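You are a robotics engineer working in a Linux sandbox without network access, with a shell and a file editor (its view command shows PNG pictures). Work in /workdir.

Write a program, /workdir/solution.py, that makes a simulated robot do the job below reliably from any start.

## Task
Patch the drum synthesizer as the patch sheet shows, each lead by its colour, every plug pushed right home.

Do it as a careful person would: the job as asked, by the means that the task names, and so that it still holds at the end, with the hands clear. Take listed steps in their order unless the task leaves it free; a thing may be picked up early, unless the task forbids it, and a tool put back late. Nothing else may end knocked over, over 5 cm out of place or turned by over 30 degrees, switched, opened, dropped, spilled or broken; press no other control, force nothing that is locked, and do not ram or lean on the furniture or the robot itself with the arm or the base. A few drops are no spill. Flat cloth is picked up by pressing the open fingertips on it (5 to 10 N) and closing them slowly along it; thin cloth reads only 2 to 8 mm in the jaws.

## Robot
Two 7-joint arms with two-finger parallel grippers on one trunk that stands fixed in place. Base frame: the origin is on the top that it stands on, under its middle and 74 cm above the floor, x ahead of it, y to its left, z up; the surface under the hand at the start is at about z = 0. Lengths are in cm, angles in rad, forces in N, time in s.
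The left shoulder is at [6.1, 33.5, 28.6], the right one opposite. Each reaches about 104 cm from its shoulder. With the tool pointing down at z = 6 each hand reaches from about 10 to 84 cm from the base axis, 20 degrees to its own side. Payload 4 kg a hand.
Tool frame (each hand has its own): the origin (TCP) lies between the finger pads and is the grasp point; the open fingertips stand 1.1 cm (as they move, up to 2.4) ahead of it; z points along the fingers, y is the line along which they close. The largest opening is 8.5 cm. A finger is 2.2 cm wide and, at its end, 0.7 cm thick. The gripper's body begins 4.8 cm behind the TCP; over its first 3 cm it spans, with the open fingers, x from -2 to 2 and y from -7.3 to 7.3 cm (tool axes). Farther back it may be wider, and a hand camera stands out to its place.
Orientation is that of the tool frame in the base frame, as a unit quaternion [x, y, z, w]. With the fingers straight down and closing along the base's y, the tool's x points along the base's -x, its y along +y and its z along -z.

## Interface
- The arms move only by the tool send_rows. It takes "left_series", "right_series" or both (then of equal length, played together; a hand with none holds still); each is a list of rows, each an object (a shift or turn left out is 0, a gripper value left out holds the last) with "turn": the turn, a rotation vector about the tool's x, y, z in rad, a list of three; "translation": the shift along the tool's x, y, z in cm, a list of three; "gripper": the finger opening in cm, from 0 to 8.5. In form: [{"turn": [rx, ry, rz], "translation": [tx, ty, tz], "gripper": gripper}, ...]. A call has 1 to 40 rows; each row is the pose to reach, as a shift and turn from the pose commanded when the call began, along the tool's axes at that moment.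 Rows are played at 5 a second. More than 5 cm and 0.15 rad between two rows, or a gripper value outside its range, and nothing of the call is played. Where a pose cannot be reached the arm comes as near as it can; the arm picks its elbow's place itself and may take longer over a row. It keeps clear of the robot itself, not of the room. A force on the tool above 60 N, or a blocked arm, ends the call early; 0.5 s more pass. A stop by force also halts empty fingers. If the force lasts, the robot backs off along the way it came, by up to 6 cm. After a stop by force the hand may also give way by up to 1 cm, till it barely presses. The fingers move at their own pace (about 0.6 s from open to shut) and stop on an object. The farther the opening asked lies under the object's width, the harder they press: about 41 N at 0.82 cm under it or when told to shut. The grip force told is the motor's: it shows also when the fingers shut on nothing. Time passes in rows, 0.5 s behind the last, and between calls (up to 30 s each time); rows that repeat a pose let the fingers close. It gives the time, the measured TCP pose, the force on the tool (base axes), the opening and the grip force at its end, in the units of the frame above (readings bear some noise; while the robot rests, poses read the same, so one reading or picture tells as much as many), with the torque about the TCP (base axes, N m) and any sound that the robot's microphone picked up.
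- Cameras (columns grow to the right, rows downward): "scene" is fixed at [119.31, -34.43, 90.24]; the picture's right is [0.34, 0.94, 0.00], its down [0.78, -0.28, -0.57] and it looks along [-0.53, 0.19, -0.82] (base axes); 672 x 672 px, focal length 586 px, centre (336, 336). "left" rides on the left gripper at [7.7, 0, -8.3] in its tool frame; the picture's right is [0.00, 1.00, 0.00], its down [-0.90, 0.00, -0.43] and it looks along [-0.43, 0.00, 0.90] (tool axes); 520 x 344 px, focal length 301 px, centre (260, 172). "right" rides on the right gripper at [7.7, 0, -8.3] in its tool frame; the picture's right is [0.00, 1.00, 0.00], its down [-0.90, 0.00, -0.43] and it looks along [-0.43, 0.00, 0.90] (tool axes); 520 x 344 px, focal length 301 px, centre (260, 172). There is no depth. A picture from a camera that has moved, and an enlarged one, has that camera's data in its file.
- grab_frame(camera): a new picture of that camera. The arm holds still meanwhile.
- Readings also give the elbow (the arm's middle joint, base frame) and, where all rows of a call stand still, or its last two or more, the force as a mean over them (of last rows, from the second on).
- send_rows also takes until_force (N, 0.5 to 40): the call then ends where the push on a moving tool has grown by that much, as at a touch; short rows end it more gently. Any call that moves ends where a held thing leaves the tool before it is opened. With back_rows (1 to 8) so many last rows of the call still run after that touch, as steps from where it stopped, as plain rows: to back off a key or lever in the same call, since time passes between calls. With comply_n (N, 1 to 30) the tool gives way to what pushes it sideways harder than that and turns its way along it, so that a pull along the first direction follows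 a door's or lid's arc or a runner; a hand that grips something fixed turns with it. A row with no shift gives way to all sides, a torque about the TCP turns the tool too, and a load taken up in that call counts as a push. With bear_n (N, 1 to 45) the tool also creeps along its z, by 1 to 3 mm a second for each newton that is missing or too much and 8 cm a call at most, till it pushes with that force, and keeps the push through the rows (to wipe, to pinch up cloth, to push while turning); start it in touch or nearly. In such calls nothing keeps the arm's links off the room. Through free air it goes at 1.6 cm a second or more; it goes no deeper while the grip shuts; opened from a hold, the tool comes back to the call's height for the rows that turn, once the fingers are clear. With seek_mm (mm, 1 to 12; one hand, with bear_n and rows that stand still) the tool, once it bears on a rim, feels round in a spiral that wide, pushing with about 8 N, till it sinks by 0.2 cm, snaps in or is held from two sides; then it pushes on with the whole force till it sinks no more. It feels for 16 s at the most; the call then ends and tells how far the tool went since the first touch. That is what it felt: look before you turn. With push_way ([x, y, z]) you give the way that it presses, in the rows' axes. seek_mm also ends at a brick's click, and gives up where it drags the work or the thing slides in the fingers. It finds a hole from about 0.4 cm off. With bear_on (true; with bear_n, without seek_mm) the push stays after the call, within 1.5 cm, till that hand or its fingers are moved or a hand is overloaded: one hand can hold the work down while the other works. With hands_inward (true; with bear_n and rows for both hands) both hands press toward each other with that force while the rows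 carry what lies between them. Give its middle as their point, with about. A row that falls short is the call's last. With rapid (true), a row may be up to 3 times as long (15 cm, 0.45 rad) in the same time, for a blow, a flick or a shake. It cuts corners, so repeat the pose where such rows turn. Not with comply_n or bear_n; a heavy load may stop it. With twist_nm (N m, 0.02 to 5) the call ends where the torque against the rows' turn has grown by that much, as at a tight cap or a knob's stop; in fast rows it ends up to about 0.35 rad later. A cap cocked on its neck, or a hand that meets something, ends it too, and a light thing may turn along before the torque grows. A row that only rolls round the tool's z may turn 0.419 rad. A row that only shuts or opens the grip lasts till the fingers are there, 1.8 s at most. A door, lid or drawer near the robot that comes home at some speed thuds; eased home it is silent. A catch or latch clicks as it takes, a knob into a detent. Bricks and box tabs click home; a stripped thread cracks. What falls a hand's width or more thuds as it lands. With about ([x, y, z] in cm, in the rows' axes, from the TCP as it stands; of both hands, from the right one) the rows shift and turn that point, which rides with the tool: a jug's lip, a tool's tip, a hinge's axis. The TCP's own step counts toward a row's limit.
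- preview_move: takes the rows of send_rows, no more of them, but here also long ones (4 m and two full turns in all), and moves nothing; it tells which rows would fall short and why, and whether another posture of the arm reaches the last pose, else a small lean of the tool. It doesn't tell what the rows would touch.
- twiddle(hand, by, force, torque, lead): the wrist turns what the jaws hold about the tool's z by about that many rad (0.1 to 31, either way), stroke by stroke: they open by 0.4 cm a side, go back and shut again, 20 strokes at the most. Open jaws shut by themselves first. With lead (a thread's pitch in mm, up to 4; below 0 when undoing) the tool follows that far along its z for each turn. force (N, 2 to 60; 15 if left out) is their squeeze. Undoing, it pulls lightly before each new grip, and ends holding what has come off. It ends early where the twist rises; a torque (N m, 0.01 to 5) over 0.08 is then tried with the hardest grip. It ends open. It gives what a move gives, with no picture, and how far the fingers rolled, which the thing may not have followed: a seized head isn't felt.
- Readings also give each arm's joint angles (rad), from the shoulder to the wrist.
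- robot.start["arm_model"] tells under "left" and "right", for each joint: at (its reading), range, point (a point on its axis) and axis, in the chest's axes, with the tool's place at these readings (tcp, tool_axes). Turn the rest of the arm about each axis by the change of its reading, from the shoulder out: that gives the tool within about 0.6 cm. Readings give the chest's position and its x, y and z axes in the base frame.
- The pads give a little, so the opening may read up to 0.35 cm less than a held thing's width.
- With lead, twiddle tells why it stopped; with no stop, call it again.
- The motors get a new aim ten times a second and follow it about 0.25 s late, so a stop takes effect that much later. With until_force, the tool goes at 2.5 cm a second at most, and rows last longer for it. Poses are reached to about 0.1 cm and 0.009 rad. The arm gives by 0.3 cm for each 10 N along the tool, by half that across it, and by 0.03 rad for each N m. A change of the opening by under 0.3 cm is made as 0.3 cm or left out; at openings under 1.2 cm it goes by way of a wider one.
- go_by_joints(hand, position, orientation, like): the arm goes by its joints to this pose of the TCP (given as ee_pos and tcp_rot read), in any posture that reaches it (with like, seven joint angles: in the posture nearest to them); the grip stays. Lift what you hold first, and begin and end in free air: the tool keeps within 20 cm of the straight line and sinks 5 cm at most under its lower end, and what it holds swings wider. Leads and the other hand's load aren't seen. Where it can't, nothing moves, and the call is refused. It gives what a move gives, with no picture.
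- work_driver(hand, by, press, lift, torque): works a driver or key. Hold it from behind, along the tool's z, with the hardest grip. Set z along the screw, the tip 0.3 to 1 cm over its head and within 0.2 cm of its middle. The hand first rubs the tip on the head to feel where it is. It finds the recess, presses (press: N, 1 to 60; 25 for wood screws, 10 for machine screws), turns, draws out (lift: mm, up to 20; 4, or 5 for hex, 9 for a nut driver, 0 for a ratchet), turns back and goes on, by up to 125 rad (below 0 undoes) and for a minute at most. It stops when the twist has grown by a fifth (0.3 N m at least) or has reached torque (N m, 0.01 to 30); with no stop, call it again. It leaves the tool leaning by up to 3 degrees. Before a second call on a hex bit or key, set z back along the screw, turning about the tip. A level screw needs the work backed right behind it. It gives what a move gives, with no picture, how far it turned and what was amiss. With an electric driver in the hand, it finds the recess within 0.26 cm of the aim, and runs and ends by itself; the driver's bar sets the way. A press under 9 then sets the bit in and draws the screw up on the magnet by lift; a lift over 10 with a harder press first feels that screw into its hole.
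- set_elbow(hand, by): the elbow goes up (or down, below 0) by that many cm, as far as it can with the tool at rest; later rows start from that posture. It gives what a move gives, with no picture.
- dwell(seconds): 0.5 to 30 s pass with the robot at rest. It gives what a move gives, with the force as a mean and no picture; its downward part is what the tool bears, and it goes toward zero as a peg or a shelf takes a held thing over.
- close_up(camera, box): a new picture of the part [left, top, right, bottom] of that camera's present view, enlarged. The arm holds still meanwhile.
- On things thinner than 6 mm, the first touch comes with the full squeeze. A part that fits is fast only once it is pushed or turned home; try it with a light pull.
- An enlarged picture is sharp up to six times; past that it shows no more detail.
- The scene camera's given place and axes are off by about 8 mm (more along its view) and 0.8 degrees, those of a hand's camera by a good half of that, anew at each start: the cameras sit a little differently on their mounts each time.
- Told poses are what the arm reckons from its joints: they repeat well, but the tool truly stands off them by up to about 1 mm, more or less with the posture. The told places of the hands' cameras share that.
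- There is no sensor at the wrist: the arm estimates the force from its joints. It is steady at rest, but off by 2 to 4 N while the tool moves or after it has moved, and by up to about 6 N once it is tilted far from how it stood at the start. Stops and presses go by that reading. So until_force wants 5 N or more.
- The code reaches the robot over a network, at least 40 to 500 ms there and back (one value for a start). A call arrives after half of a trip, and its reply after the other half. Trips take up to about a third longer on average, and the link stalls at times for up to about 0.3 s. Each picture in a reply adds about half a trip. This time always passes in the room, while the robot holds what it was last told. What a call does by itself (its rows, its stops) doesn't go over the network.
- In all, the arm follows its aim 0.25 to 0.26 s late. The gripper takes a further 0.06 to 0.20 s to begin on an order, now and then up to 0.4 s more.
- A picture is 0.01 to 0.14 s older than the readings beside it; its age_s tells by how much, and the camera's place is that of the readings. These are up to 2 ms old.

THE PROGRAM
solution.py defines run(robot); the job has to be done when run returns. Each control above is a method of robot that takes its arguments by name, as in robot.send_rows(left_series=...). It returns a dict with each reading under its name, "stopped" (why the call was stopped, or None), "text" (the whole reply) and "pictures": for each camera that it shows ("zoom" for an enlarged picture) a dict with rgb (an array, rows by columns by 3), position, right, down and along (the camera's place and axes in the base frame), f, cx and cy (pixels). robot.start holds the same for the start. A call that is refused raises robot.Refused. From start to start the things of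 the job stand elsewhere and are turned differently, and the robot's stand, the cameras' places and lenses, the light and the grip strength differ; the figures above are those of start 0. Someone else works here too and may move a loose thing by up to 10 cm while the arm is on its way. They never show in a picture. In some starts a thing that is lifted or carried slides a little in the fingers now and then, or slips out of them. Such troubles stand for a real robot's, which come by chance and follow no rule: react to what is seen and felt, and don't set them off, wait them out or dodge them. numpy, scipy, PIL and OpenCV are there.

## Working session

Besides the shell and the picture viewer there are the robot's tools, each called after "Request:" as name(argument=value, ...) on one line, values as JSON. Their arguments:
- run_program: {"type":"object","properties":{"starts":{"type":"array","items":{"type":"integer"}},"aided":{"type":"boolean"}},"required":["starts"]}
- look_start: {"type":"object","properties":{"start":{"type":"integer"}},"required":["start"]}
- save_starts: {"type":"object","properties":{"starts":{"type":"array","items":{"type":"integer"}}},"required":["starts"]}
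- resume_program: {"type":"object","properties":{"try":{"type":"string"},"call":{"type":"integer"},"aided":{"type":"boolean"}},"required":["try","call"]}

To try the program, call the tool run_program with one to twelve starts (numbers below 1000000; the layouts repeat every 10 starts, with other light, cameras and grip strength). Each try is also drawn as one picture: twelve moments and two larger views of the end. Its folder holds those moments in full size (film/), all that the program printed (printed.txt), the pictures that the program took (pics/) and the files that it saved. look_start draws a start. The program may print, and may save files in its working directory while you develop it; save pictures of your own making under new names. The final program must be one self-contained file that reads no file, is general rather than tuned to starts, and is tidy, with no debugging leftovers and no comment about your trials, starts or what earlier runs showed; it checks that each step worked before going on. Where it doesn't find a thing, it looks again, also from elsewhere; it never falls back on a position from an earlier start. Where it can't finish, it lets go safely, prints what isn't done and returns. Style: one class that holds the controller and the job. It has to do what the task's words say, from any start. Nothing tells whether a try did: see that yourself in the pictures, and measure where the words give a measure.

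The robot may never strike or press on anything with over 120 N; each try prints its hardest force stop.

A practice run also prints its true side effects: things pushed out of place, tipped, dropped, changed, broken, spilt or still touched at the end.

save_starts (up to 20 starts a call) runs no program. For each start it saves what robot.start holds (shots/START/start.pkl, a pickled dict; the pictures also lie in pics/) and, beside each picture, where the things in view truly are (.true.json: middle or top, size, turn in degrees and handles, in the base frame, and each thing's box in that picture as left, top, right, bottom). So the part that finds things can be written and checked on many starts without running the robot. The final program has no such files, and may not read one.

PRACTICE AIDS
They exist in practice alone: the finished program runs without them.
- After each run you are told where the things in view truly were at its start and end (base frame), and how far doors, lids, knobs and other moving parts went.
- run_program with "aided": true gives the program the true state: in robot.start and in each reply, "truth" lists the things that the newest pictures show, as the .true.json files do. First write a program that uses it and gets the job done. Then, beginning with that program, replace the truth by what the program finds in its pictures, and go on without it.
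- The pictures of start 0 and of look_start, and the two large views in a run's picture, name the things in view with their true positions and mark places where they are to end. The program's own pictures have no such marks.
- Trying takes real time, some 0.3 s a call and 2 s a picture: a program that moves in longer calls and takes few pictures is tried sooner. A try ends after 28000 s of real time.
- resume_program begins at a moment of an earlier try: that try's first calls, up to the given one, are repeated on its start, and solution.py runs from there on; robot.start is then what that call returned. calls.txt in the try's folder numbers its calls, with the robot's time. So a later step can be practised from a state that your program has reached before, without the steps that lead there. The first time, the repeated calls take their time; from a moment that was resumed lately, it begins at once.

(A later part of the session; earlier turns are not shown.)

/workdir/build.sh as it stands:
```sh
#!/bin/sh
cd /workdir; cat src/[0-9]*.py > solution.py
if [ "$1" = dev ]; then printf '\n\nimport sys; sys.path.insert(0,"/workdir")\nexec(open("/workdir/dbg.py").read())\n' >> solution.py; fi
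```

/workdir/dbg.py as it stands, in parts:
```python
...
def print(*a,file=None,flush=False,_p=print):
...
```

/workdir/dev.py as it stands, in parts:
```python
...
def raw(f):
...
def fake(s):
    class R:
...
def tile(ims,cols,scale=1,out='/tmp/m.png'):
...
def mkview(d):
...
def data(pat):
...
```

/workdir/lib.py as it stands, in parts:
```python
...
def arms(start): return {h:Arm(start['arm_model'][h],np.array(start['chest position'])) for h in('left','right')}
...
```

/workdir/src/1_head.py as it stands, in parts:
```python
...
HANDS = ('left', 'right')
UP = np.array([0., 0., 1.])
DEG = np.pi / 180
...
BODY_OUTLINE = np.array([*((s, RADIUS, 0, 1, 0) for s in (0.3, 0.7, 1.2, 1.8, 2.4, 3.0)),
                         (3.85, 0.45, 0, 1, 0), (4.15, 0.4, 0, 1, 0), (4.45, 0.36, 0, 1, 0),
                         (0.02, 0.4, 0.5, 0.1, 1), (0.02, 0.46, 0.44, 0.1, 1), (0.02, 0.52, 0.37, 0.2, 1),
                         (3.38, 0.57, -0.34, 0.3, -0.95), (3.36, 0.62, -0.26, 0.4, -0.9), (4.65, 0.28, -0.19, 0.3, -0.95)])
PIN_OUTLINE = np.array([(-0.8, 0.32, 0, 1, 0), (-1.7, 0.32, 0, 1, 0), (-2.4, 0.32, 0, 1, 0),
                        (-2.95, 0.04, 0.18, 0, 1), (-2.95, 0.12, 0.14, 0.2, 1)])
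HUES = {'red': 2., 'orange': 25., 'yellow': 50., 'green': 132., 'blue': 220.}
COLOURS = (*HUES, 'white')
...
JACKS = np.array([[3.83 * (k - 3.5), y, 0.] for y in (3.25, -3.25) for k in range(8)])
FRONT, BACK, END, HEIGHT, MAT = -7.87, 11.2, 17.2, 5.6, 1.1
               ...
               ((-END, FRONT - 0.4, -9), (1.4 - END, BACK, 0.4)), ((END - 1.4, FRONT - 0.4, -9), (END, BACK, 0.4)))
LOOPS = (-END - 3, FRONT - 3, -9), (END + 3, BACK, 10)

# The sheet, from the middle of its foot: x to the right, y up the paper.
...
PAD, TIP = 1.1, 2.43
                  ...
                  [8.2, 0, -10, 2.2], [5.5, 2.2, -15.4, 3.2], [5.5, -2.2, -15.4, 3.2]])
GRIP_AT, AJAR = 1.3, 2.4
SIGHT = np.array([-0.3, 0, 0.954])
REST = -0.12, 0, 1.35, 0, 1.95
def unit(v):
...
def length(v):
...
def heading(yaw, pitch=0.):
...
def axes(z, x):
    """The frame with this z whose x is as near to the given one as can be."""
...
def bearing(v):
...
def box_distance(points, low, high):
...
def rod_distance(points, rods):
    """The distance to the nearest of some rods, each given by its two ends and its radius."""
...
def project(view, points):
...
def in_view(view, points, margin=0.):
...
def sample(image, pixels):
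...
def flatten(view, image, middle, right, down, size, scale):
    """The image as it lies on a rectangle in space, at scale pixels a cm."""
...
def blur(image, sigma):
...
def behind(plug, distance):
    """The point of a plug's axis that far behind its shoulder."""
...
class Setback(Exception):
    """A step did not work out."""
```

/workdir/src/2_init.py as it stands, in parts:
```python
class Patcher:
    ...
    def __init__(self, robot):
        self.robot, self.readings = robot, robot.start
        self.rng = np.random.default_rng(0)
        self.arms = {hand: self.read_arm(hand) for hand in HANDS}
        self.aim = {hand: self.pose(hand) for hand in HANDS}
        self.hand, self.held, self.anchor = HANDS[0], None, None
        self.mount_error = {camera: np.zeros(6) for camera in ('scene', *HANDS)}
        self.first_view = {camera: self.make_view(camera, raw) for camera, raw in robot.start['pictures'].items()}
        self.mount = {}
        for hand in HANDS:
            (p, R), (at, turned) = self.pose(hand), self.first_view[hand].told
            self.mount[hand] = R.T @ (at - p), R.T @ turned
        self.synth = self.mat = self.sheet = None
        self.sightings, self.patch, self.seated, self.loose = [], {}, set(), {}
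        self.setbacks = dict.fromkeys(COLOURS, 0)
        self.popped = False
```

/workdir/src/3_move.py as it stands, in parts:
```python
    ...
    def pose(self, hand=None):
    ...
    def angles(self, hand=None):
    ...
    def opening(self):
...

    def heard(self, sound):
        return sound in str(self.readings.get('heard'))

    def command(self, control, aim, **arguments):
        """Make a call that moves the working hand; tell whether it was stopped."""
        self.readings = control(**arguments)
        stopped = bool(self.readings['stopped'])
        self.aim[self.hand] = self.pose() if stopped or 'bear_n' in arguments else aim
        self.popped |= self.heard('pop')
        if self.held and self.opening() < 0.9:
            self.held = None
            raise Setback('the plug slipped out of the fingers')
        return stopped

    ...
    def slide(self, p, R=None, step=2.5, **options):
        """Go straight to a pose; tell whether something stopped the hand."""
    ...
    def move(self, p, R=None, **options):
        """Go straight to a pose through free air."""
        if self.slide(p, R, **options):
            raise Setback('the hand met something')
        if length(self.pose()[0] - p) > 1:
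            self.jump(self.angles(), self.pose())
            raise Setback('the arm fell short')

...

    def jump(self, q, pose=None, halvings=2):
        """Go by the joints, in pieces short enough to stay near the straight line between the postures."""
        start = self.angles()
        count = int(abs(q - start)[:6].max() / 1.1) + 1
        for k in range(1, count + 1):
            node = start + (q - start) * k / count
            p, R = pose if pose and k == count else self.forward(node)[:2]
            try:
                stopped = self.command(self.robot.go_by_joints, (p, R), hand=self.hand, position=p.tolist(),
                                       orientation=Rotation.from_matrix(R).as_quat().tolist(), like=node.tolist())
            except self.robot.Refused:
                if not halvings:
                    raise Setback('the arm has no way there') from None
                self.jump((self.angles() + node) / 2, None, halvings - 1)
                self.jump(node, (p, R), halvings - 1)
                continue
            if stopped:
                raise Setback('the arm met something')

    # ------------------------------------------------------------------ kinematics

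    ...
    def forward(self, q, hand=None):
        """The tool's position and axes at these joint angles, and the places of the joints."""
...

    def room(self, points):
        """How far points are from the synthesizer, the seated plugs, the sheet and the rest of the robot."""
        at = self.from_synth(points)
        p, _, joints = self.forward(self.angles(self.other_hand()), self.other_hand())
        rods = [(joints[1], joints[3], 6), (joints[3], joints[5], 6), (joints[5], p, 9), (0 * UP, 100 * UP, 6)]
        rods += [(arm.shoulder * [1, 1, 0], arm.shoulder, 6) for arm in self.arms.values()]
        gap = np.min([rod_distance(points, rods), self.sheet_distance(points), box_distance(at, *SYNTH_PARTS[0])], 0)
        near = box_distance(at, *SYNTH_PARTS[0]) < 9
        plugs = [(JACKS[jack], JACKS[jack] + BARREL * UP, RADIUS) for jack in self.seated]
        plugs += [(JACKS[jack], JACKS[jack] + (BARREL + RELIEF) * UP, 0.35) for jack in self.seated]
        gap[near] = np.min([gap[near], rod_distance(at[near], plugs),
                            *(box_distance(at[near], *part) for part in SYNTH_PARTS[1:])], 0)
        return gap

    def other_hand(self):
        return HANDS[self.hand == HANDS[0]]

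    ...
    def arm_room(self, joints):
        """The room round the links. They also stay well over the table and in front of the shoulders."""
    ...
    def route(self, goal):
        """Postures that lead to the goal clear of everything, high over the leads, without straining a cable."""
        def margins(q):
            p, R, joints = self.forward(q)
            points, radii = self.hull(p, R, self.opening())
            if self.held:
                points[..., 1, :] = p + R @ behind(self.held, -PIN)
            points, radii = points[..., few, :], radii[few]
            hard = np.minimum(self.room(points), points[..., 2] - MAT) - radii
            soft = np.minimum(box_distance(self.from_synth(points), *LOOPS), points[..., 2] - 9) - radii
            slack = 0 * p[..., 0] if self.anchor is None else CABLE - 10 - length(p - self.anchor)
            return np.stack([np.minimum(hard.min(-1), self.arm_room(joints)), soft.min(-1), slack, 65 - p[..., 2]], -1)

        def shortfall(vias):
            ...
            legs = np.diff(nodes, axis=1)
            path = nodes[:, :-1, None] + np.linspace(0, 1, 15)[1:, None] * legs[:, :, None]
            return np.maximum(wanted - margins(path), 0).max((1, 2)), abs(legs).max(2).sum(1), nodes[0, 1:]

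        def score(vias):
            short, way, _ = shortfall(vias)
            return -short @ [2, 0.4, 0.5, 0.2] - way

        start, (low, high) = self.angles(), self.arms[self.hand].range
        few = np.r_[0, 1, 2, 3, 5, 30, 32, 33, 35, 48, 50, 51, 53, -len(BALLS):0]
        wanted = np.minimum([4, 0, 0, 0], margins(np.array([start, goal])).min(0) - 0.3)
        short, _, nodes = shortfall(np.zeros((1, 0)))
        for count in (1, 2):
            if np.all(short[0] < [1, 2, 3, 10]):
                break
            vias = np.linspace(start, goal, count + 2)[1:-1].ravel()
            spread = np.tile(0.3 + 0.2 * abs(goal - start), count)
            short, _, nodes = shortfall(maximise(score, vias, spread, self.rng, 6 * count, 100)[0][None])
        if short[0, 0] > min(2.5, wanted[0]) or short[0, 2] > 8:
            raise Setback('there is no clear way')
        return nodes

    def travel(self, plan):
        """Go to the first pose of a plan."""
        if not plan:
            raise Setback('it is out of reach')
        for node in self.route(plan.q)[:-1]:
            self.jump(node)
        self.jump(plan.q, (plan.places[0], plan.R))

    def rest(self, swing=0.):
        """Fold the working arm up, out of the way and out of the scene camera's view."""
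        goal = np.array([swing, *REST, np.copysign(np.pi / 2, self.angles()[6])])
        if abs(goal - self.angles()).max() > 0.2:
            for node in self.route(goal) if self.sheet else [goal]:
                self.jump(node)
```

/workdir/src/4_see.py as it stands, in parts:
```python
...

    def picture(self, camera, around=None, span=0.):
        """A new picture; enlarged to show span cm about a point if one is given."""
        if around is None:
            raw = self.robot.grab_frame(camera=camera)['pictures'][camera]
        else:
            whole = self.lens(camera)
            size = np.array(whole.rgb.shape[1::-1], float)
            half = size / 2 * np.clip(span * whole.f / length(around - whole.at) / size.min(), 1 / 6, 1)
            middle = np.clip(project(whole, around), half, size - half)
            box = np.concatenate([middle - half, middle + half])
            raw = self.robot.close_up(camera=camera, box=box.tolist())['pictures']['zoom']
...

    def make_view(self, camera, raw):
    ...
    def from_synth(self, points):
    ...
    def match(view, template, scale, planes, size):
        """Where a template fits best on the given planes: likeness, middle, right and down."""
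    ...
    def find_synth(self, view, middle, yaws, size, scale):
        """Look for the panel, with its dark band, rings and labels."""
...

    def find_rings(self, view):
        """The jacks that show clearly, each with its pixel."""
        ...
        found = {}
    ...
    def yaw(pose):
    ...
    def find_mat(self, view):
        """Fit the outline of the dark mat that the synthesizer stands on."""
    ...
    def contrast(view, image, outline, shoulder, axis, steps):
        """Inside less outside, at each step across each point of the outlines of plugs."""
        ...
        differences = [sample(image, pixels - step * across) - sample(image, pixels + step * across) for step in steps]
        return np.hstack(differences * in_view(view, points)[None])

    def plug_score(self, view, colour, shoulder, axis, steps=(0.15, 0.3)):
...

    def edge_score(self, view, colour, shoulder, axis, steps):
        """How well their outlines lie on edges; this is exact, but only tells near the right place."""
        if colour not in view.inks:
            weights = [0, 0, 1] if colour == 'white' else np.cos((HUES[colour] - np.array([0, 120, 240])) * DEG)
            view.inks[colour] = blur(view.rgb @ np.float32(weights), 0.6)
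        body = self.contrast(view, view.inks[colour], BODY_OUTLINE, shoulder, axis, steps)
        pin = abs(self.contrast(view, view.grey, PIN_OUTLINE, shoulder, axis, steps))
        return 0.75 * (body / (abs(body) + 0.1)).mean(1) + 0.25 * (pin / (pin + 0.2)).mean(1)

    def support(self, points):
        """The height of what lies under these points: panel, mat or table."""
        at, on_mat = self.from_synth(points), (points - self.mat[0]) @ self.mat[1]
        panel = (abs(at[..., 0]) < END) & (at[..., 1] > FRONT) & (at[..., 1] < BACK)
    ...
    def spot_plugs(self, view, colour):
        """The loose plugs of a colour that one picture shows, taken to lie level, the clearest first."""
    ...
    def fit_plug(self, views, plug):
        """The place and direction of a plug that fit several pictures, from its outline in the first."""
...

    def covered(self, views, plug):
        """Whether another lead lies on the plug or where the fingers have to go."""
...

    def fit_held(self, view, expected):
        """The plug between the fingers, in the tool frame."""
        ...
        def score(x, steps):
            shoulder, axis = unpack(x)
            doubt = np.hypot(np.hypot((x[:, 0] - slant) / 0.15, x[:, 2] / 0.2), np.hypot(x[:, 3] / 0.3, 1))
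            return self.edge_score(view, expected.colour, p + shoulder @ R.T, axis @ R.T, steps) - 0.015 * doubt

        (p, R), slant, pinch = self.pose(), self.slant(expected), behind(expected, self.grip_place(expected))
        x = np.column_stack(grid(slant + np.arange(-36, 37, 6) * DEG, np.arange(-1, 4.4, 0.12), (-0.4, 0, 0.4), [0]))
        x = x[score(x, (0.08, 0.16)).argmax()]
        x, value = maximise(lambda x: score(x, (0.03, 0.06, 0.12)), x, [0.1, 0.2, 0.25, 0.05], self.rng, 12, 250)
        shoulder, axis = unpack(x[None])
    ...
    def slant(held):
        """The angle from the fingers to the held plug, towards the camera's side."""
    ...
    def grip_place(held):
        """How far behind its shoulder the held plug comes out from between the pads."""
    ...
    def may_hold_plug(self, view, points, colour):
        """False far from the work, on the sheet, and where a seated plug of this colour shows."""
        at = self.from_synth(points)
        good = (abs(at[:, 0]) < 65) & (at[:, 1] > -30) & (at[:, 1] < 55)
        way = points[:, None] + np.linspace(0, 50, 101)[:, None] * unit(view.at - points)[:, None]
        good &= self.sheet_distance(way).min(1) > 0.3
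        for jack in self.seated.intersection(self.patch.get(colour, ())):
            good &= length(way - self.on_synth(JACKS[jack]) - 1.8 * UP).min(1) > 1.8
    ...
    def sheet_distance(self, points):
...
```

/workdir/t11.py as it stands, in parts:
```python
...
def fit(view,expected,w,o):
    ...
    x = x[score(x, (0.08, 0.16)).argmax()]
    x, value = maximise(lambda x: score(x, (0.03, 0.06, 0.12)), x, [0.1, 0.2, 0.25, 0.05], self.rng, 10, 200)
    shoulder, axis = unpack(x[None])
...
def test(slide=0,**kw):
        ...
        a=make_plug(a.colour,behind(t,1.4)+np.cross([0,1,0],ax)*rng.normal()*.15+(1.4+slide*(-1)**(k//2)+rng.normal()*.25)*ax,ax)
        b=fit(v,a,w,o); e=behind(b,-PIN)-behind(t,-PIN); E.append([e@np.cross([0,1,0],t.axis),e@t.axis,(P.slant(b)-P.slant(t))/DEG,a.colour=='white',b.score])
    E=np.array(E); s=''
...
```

```bash
cd /workdir && cat pics.py && cat > t12.py <<'EOF'
from dev import *
import os
for run in sys.argv[1:]:
    s=int(run.split('start')[1]); P=fake(s)
    W=[d for d in pickle.load(open(f'runs/{run}/data.pkl','rb')) if d[0]=='lying'][0][-1]; P.synth,P.mat,P.sheet=W
    fs=sorted(glob.glob(f'runs/{run}/pics/*_scene.png')); out=[]; port=None; t0=time.time()
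    for f in fs[1:] if fs[0].endswith('000_scene.png') else fs:
        v=P.make_view('scene',raw(f)); yaws=P.yaw(P.synth)+np.arange(-20,21,2.5)*DEG
        l,(m,R)=P.find_synth(v,P.synth[0],yaws,(58,42),3)
        if port is None:
            m0,R0=m,R; port=flatten(v,blur(v.grey,0.7),m+1.5*R[:,1],R[:,0],-R[:,1],(35,19),3); port=port-blur(port,5)
        v.grey=v.grey-blur(v.grey,9)
        l2,m2,r2,_=P.match(v,port,3,[(m0+1.5*R0[:,1],heading(y),heading(y-np.pi/2)) for y in bearing(R0[:,0])+np.arange(-20,21,2.5)*DEG],(58,42))
        out.append('%.2f/%.1f~%.2f/%.1f'%(l,length(m-m0),l2,length(m2-m0-1.5*R0[:,1])))
    print(run,' '.join(out),'%.2fs'%((time.time()-t0)/len(fs)))
EOF
python3 t12.py 016_start0 016_start1 016_start4 016_start5
```

```text
import sys,glob,json,os
run,a,b=sys.argv[1],float(sys.argv[2]),float(sys.argv[3])
calls=[l.split() for l in open(f'/workdir/runs/{run}/calls.txt') if l[:1].isdigit() or l[:1]==' ']
T=[float(c[1]) for c in calls if c[3] in('grab_frame','close_up')]
F=[f for f in sorted(glob.glob(f'/workdir/runs/{run}/pics/*.png'),key=lambda f:int(os.path.basename(f).split('_')[0])) if not os.path.basename(f).startswith('000_')]
print(' '.join(f for f,t in zip(F,T) if a<=t<=b and (len(sys.argv)<5 or any(k in f for k in sys.argv[4:]))))
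016_start0 0.77/0.0~0.81/0.0 0.77/0.0~0.79/0.0 0.77/0.0~0.79/0.0 0.63/3.8~0.61/0.0 0.68/0.0~0.65/0.0 0.47/3.9~0.37/0.0 0.67/3.8~0.63/0.0 0.61/0.0~0.58/0.0 0.59/0.0~0.59/0.0 0.55/0.0~0.54/0.0 0.51/0.1~0.51/0.0 0.06s
016_start1 0.81/0.0~0.71/0.0 0.81/0.0~0.69/0.0 0.81/0.0~0.69/0.0 0.81/0.0~0.70/0.0 0.34/12.5~0.28/0.0 0.42/11.5~0.38/0.0 0.60/3.8~0.49/0.0 0.40/12.3~0.27/0.0 0.50/0.1~0.42/0.0 0.44/11.2~0.14/0.0 0.68/0.0~0.55/0.0 0.06s
016_start4 0.81/0.0~0.78/0.0 0.80/0.0~0.73/0.0 0.80/0.0~0.73/0.0 0.37/3.9~0.45/0.0 0.39/12.8~0.38/0.0 0.38/12.8~0.39/0.0 0.39/3.9~0.45/0.1 0.69/0.0~0.67/0.0 0.26/17.6~0.11/11.2 0.65/10.2~0.68/9.9 0.31/4.5~0.18/13.8 0.38/13.0~0.30/10.0 0.32/13.0~0.27/10.0 0.32/13.0~0.28/10.0 0.32/13.0~0.28/10.0 0.32/13.0~0.28/10.0 0.32/13.0~0.28/10.0 0.30/10.4~0.18/13.0 0.30/10.4~0.19/15.0 0.30/10.4~0.19/15.0 0.30/10.4~0.19/14.6 0.30/10.4~0.19/14.7 0.06s
016_start5 0.80/0.0~0.81/0.1 0.80/0.0~0.81/0.1 0.80/0.0~0.81/0.1 0.65/0.0~0.61/0.1 0.65/0.0~0.65/0.1 0.37/12.0~0.37/0.1 0.62/0.0~0.62/0.1 0.47/12.3~0.44/0.1 0.51/0.1~0.48/0.1 0.52/0.1~0.47/0.1 0.51/0.1~0.47/0.1 0.06s
```

```bash
cd /workdir && mkdir -p old && cp -r src old/src_016 && python3 - <<'EOF'
import re
def sub(f,a,b,count=1):
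    s=open(f).read(); assert a in s,(f,a); open(f,'w').write(s.replace(a,b,count))
def between(f,a,b,new):
    s=open(f).read(); i=s.index(a); j=s.index(b,i) if b else len(s); open(f,'w').write(s[:i]+new+s[j:])
H,I,M,V,J=['src/'+n for n in('1_head.py','2_init.py','3_move.py','4_see.py','5_job.py')]
sub(H,"LOOPS = (-END - 3, FRONT - 3, -9), (END + 3, BACK, 10)\n","")
sub(H,"GRIP_AT, AJAR = 1.3, 2.4\n","HOOKS = np.array([[0, 0, TIP], [0, 6.6, -6.6], [0, -6.6, -6.6], [10, 0, -8.4]])\nGRIP_AT, AJAR = 1.3, 2.4\n")
between(I,"        self.synth = self.mat = self.sheet = None",None,"""        self.synth = self.mat = self.sheet = self.portrait = None
        self.patch, self.seated, self.sounds = {}, set(), set()
        self.loose = {colour: [] for colour in COLOURS}
        self.setbacks = dict.fromkeys(COLOURS, 0)
""")
between(M,"    def heard(self, sound):","    def command(","")
sub(M,"""        self.popped |= self.heard('pop')
        if self.held and self.opening() < 0.9:""","""        self.sounds.update(sound for sound in ('snap', 'pop') if sound in str(self.readings.get('heard')))
        if self.held and self.opening() < 0.15:""")
between(M,"    def jump(self, q","    # ------------------------------------------------------------------ kinematics",'''    def leap(self, q, pose=None, halvings=2):
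        """Go by the joints; tell whether something stopped the arm."""
        p, R = pose or self.forward(q)[:2]
        try:
            return self.command(self.robot.go_by_joints, (p, R), hand=self.hand, position=p.tolist(),
                                orientation=Rotation.from_matrix(R).as_quat().tolist(), like=q.tolist())
        except self.robot.Refused:
            if not halvings:
                raise Setback('the arm has no way there') from None
            return self.leap((self.angles() + q) / 2, None, halvings - 1) or self.leap(q, pose, halvings - 1)

    def jump(self, q, pose=None):
        """Go by the joints in pieces: short ones among the cables, turning back if one of them pulls."""
        p, R, _ = self.forward(np.linspace(self.angles(), q, 12))
        among = bool(self.seated) and self.headroom(p, R).min() < -4
        sweep = length(np.diff(p[:, None] + HOOKS @ R.swapaxes(1, 2), axis=0)).sum(0).max()
        count = int(max(abs(q - self.angles())[:6].max() / 1.1, among * sweep / 14)) + 1
        nodes = np.linspace(self.angles(), q, count + 1)
        for k in range(1, count + 1):
            stopped = self.leap(nodes[k], pose if k == count else None)
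            if stopped or (among and length(np.array(self.readings[self.hand + '_wrist_force'])) > 15):
                self.leap(nodes[k - 1])
                raise Setback('the arm met something')

    def climb(self):
        """Rise out of the cables; if one hangs on the hand, back out from under it."""
        for dodge in np.array([180, 90, -90, -90, 90, 0]) * DEG:
            p, R = self.aim[self.hand]
            by = -self.headroom(p, R) if self.seated else 0
            if by < 1.5 or not self.slide(p + by * UP, until_force=10):
                return
            self.slide(self.aim[self.hand][0] - min(3, self.pose()[0][2] - p[2]) * UP)
            self.slide(self.aim[self.hand][0] + 6 * heading(bearing(R[:, 0]) + dodge), until_force=10)
        raise Setback('a cable holds the hand')

''')
sub(M,"            self.jump(self.angles(), self.pose())\n","            self.leap(self.angles(), self.pose())\n")
sub(M,'''    def other_hand(self):''','''    def headroom(self, p, R):
        """How far the gripper is over the highest that the cables of the seated plugs may stand."""
        points = self.from_synth(p[..., None, :] + HOOKS @ R.swapaxes(-1, -2))
        top = np.full(points.shape[:-1], 3.)
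        for colour, jacks in self.patch.items():
            seated = list(self.seated.intersection(jacks))
            if seated and not (self.held and self.held.colour == colour):
                off = length(points[..., :2] - JACKS[seated, :2].mean(0))
                top = np.maximum(top, 11 + 7 * len(seated) - 0.04 * off ** 2)
        return (points[..., 2] - top).min(-1) - (3 if self.held else 0)

    def other_hand(self):''')
sub(M,"""            soft = np.minimum(box_distance(self.from_synth(points), *LOOPS), points[..., 2] - 9) - radii
""","")
sub(M,"""            return np.stack([np.minimum(hard.min(-1), self.arm_room(joints)), soft.min(-1), slack, 65 - p[..., 2]], -1)
""","""            return np.stack([np.minimum(hard.min(-1), self.arm_room(joints)), self.headroom(p, R), slack, lid - p[..., 2]], -1)
""")
sub(M,"""        start, (low, high) = self.angles(), self.arms[self.hand].range
        few =""","""        start, (low, high) = self.angles(), self.arms[self.hand].range
        lid = 26 if self.held and self.anchor is None else 65
        few =""")
sub(M,"-short @ [2, 0.4, 0.5, 0.2] - way","-short @ [2, 0.4, 0.5, 0.3] - way")
sub(M,"short[0] < [1, 2, 3, 10]","short[0] < [1, 2, 3, 5]")
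between(M,"    def travel(self, plan):",None,'''    def travel(self, plan):
        """Go to the first pose of a plan."""
        if not plan:
            raise Setback('it is out of reach')
        if not self.held:
            self.climb()
        nodes = self.route(plan.q) if self.sheet else [plan.q]
        for node in nodes[:-1]:
            self.jump(node)
        self.jump(plan.q, (plan.places[0], plan.R))

    def rest(self, swing=0.):
        """Fold the working arm up, out of the way and out of the scene camera's view."""
        q = np.array([swing, *REST, np.copysign(np.pi / 2, self.angles()[6])])
        if abs(q - self.angles()).max() > 0.2:
            p, R, _ = self.forward(q)
            self.travel(SimpleNamespace(q=q, R=R, places=[p]))

''')
# seeing
sub(V,'''    def find_rings(self, view):''','''    def in_relief(self, view):
        """The view with only its fine detail left."""
        view.grey = view.grey - blur(view.grey, 1.6 * view.f / length(self.synth[0] - view.at))
        return view

    def track(self, exactly=False):
        """Follow the synthesizer and its mat by the likeness to its portrait, in case they have been moved."""
        middle, yaw = self.synth[0], self.yaw(self.synth)
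        for span, scale, size, steps in ((None, 3, (66, 52), np.arange(-30, 31, 2.5)), (45, 6, (38, 25), np.arange(-2, 2.1, 0.25))):
            view = self.in_relief(self.picture('scene', middle, span))
            template = cv2.resize(self.portrait, None, fx=scale / 6, fy=scale / 6, interpolation=cv2.INTER_AREA)
            planes = [(middle, heading(yaw + step), heading(yaw + step - np.pi / 2)) for step in steps * DEG]
            likeness, middle, right, _ = self.match(view, template, scale, planes, size)
            yaw = bearing(right)
            moved = length(middle - self.synth[0]) + 13 * length(right - self.synth[1][:, 0])
            if likeness < 0.25 or (moved < 0.25 and not exactly):
                return
        self.synth = middle, axes(UP, right)
        if moved > 1:
            self.find_mat(self.picture('scene'))

    def find_rings(self, view):''')
sub(V,"    def picture(self, camera, around=None, span=0.):\n        \"\"\"A new picture; enlarged to show span cm about a point if one is given.\"\"\"\n        if around is None:",
      "    def picture(self, camera, around=None, span=None):\n        \"\"\"A new picture; enlarged to show span cm about a point if these are given.\"\"\"\n        if span is None:")
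sub(V,"        return np.hstack(differences * in_view(view, points)[None])\n",
      "        differences = np.hstack(differences)\n        return (differences.T * np.tile(in_view(view, points), len(steps)).T).T\n")
between(V,"    def edge_score(","    def support(",'''    def edge_score(self, view, colour, shoulder, axis, steps):
        """How well their outlines lie on edges; this is exact, but only tells near the right place."""
        if colour not in view.inks:
            rgb = blur(view.rgb, 0.6)
            weights = [0, 0, 0.1] if colour == 'white' else np.cos((HUES[colour] - np.array([0, 120, 240])) * DEG)
            view.inks[colour] = np.dstack([rgb @ np.float32(weights), np.log(rgb + 0.06)])
        jumps = self.contrast(view, view.inks[colour], np.vstack([BODY_OUTLINE, PIN_OUTLINE]), shoulder, axis, steps)
        ink, edge = jumps[..., 0], length(jumps[..., 1:])
        on_body = np.resize(np.arange(len(BODY_OUTLINE) + len(PIN_OUTLINE)) < len(BODY_OUTLINE), ink.shape[1])
        return (0.65 * edge / (edge + 0.35) + 0.35 * on_body * ink / (abs(ink) + 0.1)).mean(1)

''')
between(V,"    def covered(","    def fit_held(",'''    def lies_free(self, view, plugs):
        """Whether a lead shows unbroken from one plug to the other, with no other lead across it."""
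        tint, scale = self.tint(view, plugs[0].colour), view.f / length(plugs[0].shoulder - view.at)
        _, parts = cv2.connectedComponents(np.uint8(tint - blur(tint, 1.5 * scale) > 0.25))
        ends = sample(np.float32(parts), np.floor(project(view, np.array([[behind(plug, 2) for plug in plugs]]))) + 0.5)
        return ends.min() == ends.max() > 0

''')
sub(V,"""            doubt = np.hypot(np.hypot((x[:, 0] - slant) / 0.15, x[:, 2] / 0.2), np.hypot(x[:, 3] / 0.3, 1))
            return self.edge_score(view, expected.colour, p + shoulder @ R.T, axis @ R.T, steps) - 0.015 * doubt

        (p, R), slant, pinch = self.pose(), self.slant(expected), behind(expected, self.grip_place(expected))
""","""            doubt = np.hypot(length((x - [slant, place, 0, 0]) / [0.15, 0.4, 0.2, 0.3]), 1)
            return self.edge_score(view, expected.colour, p + shoulder @ R.T, axis @ R.T, steps) - 0.022 * doubt

        (p, R), slant, place = self.pose(), self.slant(expected), self.grip_place(expected)
        pinch = behind(expected, place)
""")
sub(V,"x, [0.1, 0.2, 0.25, 0.05], self.rng, 12, 250)","x, [0.1, 0.2, 0.25, 0.05], self.rng, 10, 200)")
sub(V,"""False far from the work, on the sheet, and where a seated plug of this colour shows.""","""False far from the work, and where the sheet, an arm or a seated plug of this colour shows.""")
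sub(V,"""        way = points[:, None] + np.linspace(0, 50, 101)[:, None] * unit(view.at - points)[:, None]
        good &= self.sheet_distance(way).min(1) > 0.3
""","""        way = points[:, None] + np.linspace(0, 1, 150)[:, None] * (view.at - points)[:, None]
        good &= self.sheet_distance(way).min(1) > 0.3
        if view.camera == 'scene':
            good &= rod_distance(way, self.links(HANDS[0]) + self.links(HANDS[1])).min(1) > -1
""")
sub(M,"""        p, _, joints = self.forward(self.angles(self.other_hand()), self.other_hand())
        rods = [(joints[1], joints[3], 6), (joints[3], joints[5], 6), (joints[5], p, 9), (0 * UP, 100 * UP, 6)]
        rods += [(arm.shoulder * [1, 1, 0], arm.shoulder, 6) for arm in self.arms.values()]
""","""        rods = [(a, b, radius + 2) for a, b, radius in self.links(self.other_hand())[1:]]
        rods += [(0 * UP, 100 * UP, 6), *((arm.shoulder * [1, 1, 0], arm.shoulder, 6) for arm in self.arms.values())]
""")
sub(M,'''    def room(self, points):''','''    def links(self, hand):
        """An arm as it stands now, as rods."""
        p, _, joints = self.forward(self.angles(hand), hand)
        corners = joints[1] * [1, 1, 0], joints[1], joints[3], joints[5], p
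        return [(a, b, 6) for a, b in zip(corners, corners[1:])]

    def room(self, points):''')
EOF
./build.sh; sed -i 's/^OUT=np/def fit2(view,expected,w,o):\n    P.pose=lambda:w; return P.fit_held(view,expected)\nOUT=np/; s/b=fit(v,a,w,o)/b=fit2(v,a,w,o)/' t11.py; python3 t11.py '016*' "[{},dict(slide=1)]"; cat t8.py
```

```text
0 {}  | med [-0.06  0.04 -0.3 ] p80 [0.18 0.13 1.87] gross 0/55 | med [-0.01  0.01 -0.24] p80 [0.35 0.15 4.45] gross 1/61
1 {}  | med [-0.07  0.02  0.04] p80 [0.24 0.17 1.77] gross 2/55 | med [-0.02  0.02 -0.51] p80 [0.36 0.16 5.4 ] gross 6/61
from dev import *
P=fake(0)
for run,kind,a,b,t,views,w in data(sys.argv[1]):
    if not t: continue
    if kind=='lying' and 'l' in sys.argv[2]:
        P.synth,P.mat,P.sheet=w; V=[mkview(v) for v in views]; P.patch={}
        g=P.spot_plugs(V[0],a.colour)
        if not g: print(run,a.colour,'none'); continue
        p=P.fit_plug(V,min(g,key=lambda g:length(g.shoulder-t.shoulder)))
        print(run,a.colour,'s%.2f'%p.score,p.shoulder-t.shoulder,'yaw %.0f pitch %.0f (%.0f)'%(((bearing(p.axis)-bearing(t.axis))/DEG+180)%360-180,(np.arcsin(p.axis[2])-np.arcsin(t.axis[2]))/DEG,np.arcsin(t.axis[2])/DEG))
    if kind=='held' and 'h' in sys.argv[2]:
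        P.pose=lambda:w; h=P.fit_held(mkview(views),a)
        d=lambda h:'b%.0f s%.2f B%.2f'%(P.slant(h)/DEG,P.grip_place(h),behind(h,P.grip_place(h))[0])
        print(run,a.colour,d(h),'sc%.2f'%h.score,'| exp',d(a),'| true',d(t),behind(h,-PIN)-behind(t,-PIN))
```

```bash
cd /workdir && cat > t13.py <<'EOF'
from dev import *
P=fake(0); E=[]
for run,kind,a,b,t,views,w in data(sys.argv[1]):
    if kind!='lying' or not t or not b or b.score<0.7: continue
    P.synth,P.mat,P.sheet=w; V=[mkview(v) for v in views]; P.patch={}
    for v in V: v.camera='x'
    g=P.spot_plugs(V[0],a.colour)
    p=P.fit_plug(V,min(g,key=lambda g:length(g.shoulder-b.shoulder)))
    f=lambda p:[*(behind(p,.8)-behind(t,.8)),(np.arcsin(p.axis[2])-np.arcsin(t.axis[2]))/DEG]
    E.append([f(b),f(p)])
    if length(np.array(f(p)[:3]))>0.3: print(run,a.colour,np.array(E[-1]).ravel())
E=np.array(E); print(len(E),'old/new median',np.median(E,0).ravel(),'p80',np.percentile(abs(E),80,0).ravel())
EOF
python3 t13.py '016*'; ls runs/014_start0/pics | head -20; cat t6.py
```

```text
27 old/new median [ 0.06 -0.07  0.02 -1.01  0.06 -0.08  0.02 -0.84] p80 [0.09 0.14 0.11 2.47 0.09 0.14 0.12 2.46]
000_left.json
000_left.png
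000_right.json
000_right.png
000_scene.json
000_scene.png
007_scene.json
007_scene.png
008_zoom.json
008_zoom.png
009_zoom.json
009_zoom.png
010_zoom.json
010_zoom.png
from dev import *
ims=[];W={}
for s in range(10):
    P=fake(s); v=P.make_view('scene',raw(sorted(glob.glob(f'runs/014_start{s}/pics/*scene.png'))[-1])); t=time.time()
    l1,P.synth=P.find_synth(v,np.array([60,0,6.7]),np.arange(0,360,4)*DEG,(170,170),2)
    l2,P.synth=P.find_synth(v,P.synth[0],P.yaw(P.synth)+np.arange(-4,4.1,0.5)*DEG,(38,22),5)
    t1=time.time(); P.find_mat(v); marks=P.find_sheet(v); t2=time.time()
    print(s,'%.2f %.2f'%(l1,l2),P.synth[0],'%.1f'%(P.yaw(P.synth)/DEG),'mat',P.from_synth(P.mat[0])[:2],'%.1f'%((P.yaw(P.mat)-P.yaw(P.synth))/DEG%360),'sheet',P.sheet and (P.from_synth(P.sheet[0])[:2],round((P.yaw(P.sheet)-P.yaw(P.synth))/DEG%360)),marks and ''.join((m or '-')[0] for m in marks),'%.1f %.1f'%(t1-t,t2-t1))
    im=img(v); line(im,v,P.on_synth([[-END,FRONT,0],[END,FRONT,0],[END,BACK,0],[-END,BACK,0]]),closed=True)
    line(im,v,P.mat[0]+(np.array([[-1,-1,0],[1,-1,0],[1,1,0],[-1,1,0]])*[*MAT_SIZE/2,0])@P.mat[1].T,closed=True)
    if P.sheet:
        up=SHEET_SIZE[1]*np.array([0,np.sin(SHEET_LEAN),np.cos(SHEET_LEAN)]); line(im,v,P.sheet[0]+np.array([[-21,0,0],[21,0,0],[21,0,0]+up,[-21,0,0]+up])@P.sheet[1].T,(255,0,255),True)
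        t=time.time(); out=[]
        for c in COLOURS:
            pl=P.spot_plugs(v,c); out.append(c[0]+':'+' '.join('%.2f'%p.score for p in pl))
            for p in pl: line(im,v,[p.shoulder+3*p.axis,p.shoulder-3.3*p.axis],(255,255,0)); cv2.circle(im,tuple(project(v,p.shoulder+3*p.axis).astype(int)),2,(0,0,255),-1)
        print('   ',' | '.join(out),'%.1f s'%(time.time()-t))
    ims.append(im[60:560]); W[s]=(P.synth,P.mat,P.sheet)
pickle.dump(W,open('/tmp/world.pkl','wb')); tile([ims[k] for k in (0,1,3,4,5,6)],3,0.85)
```

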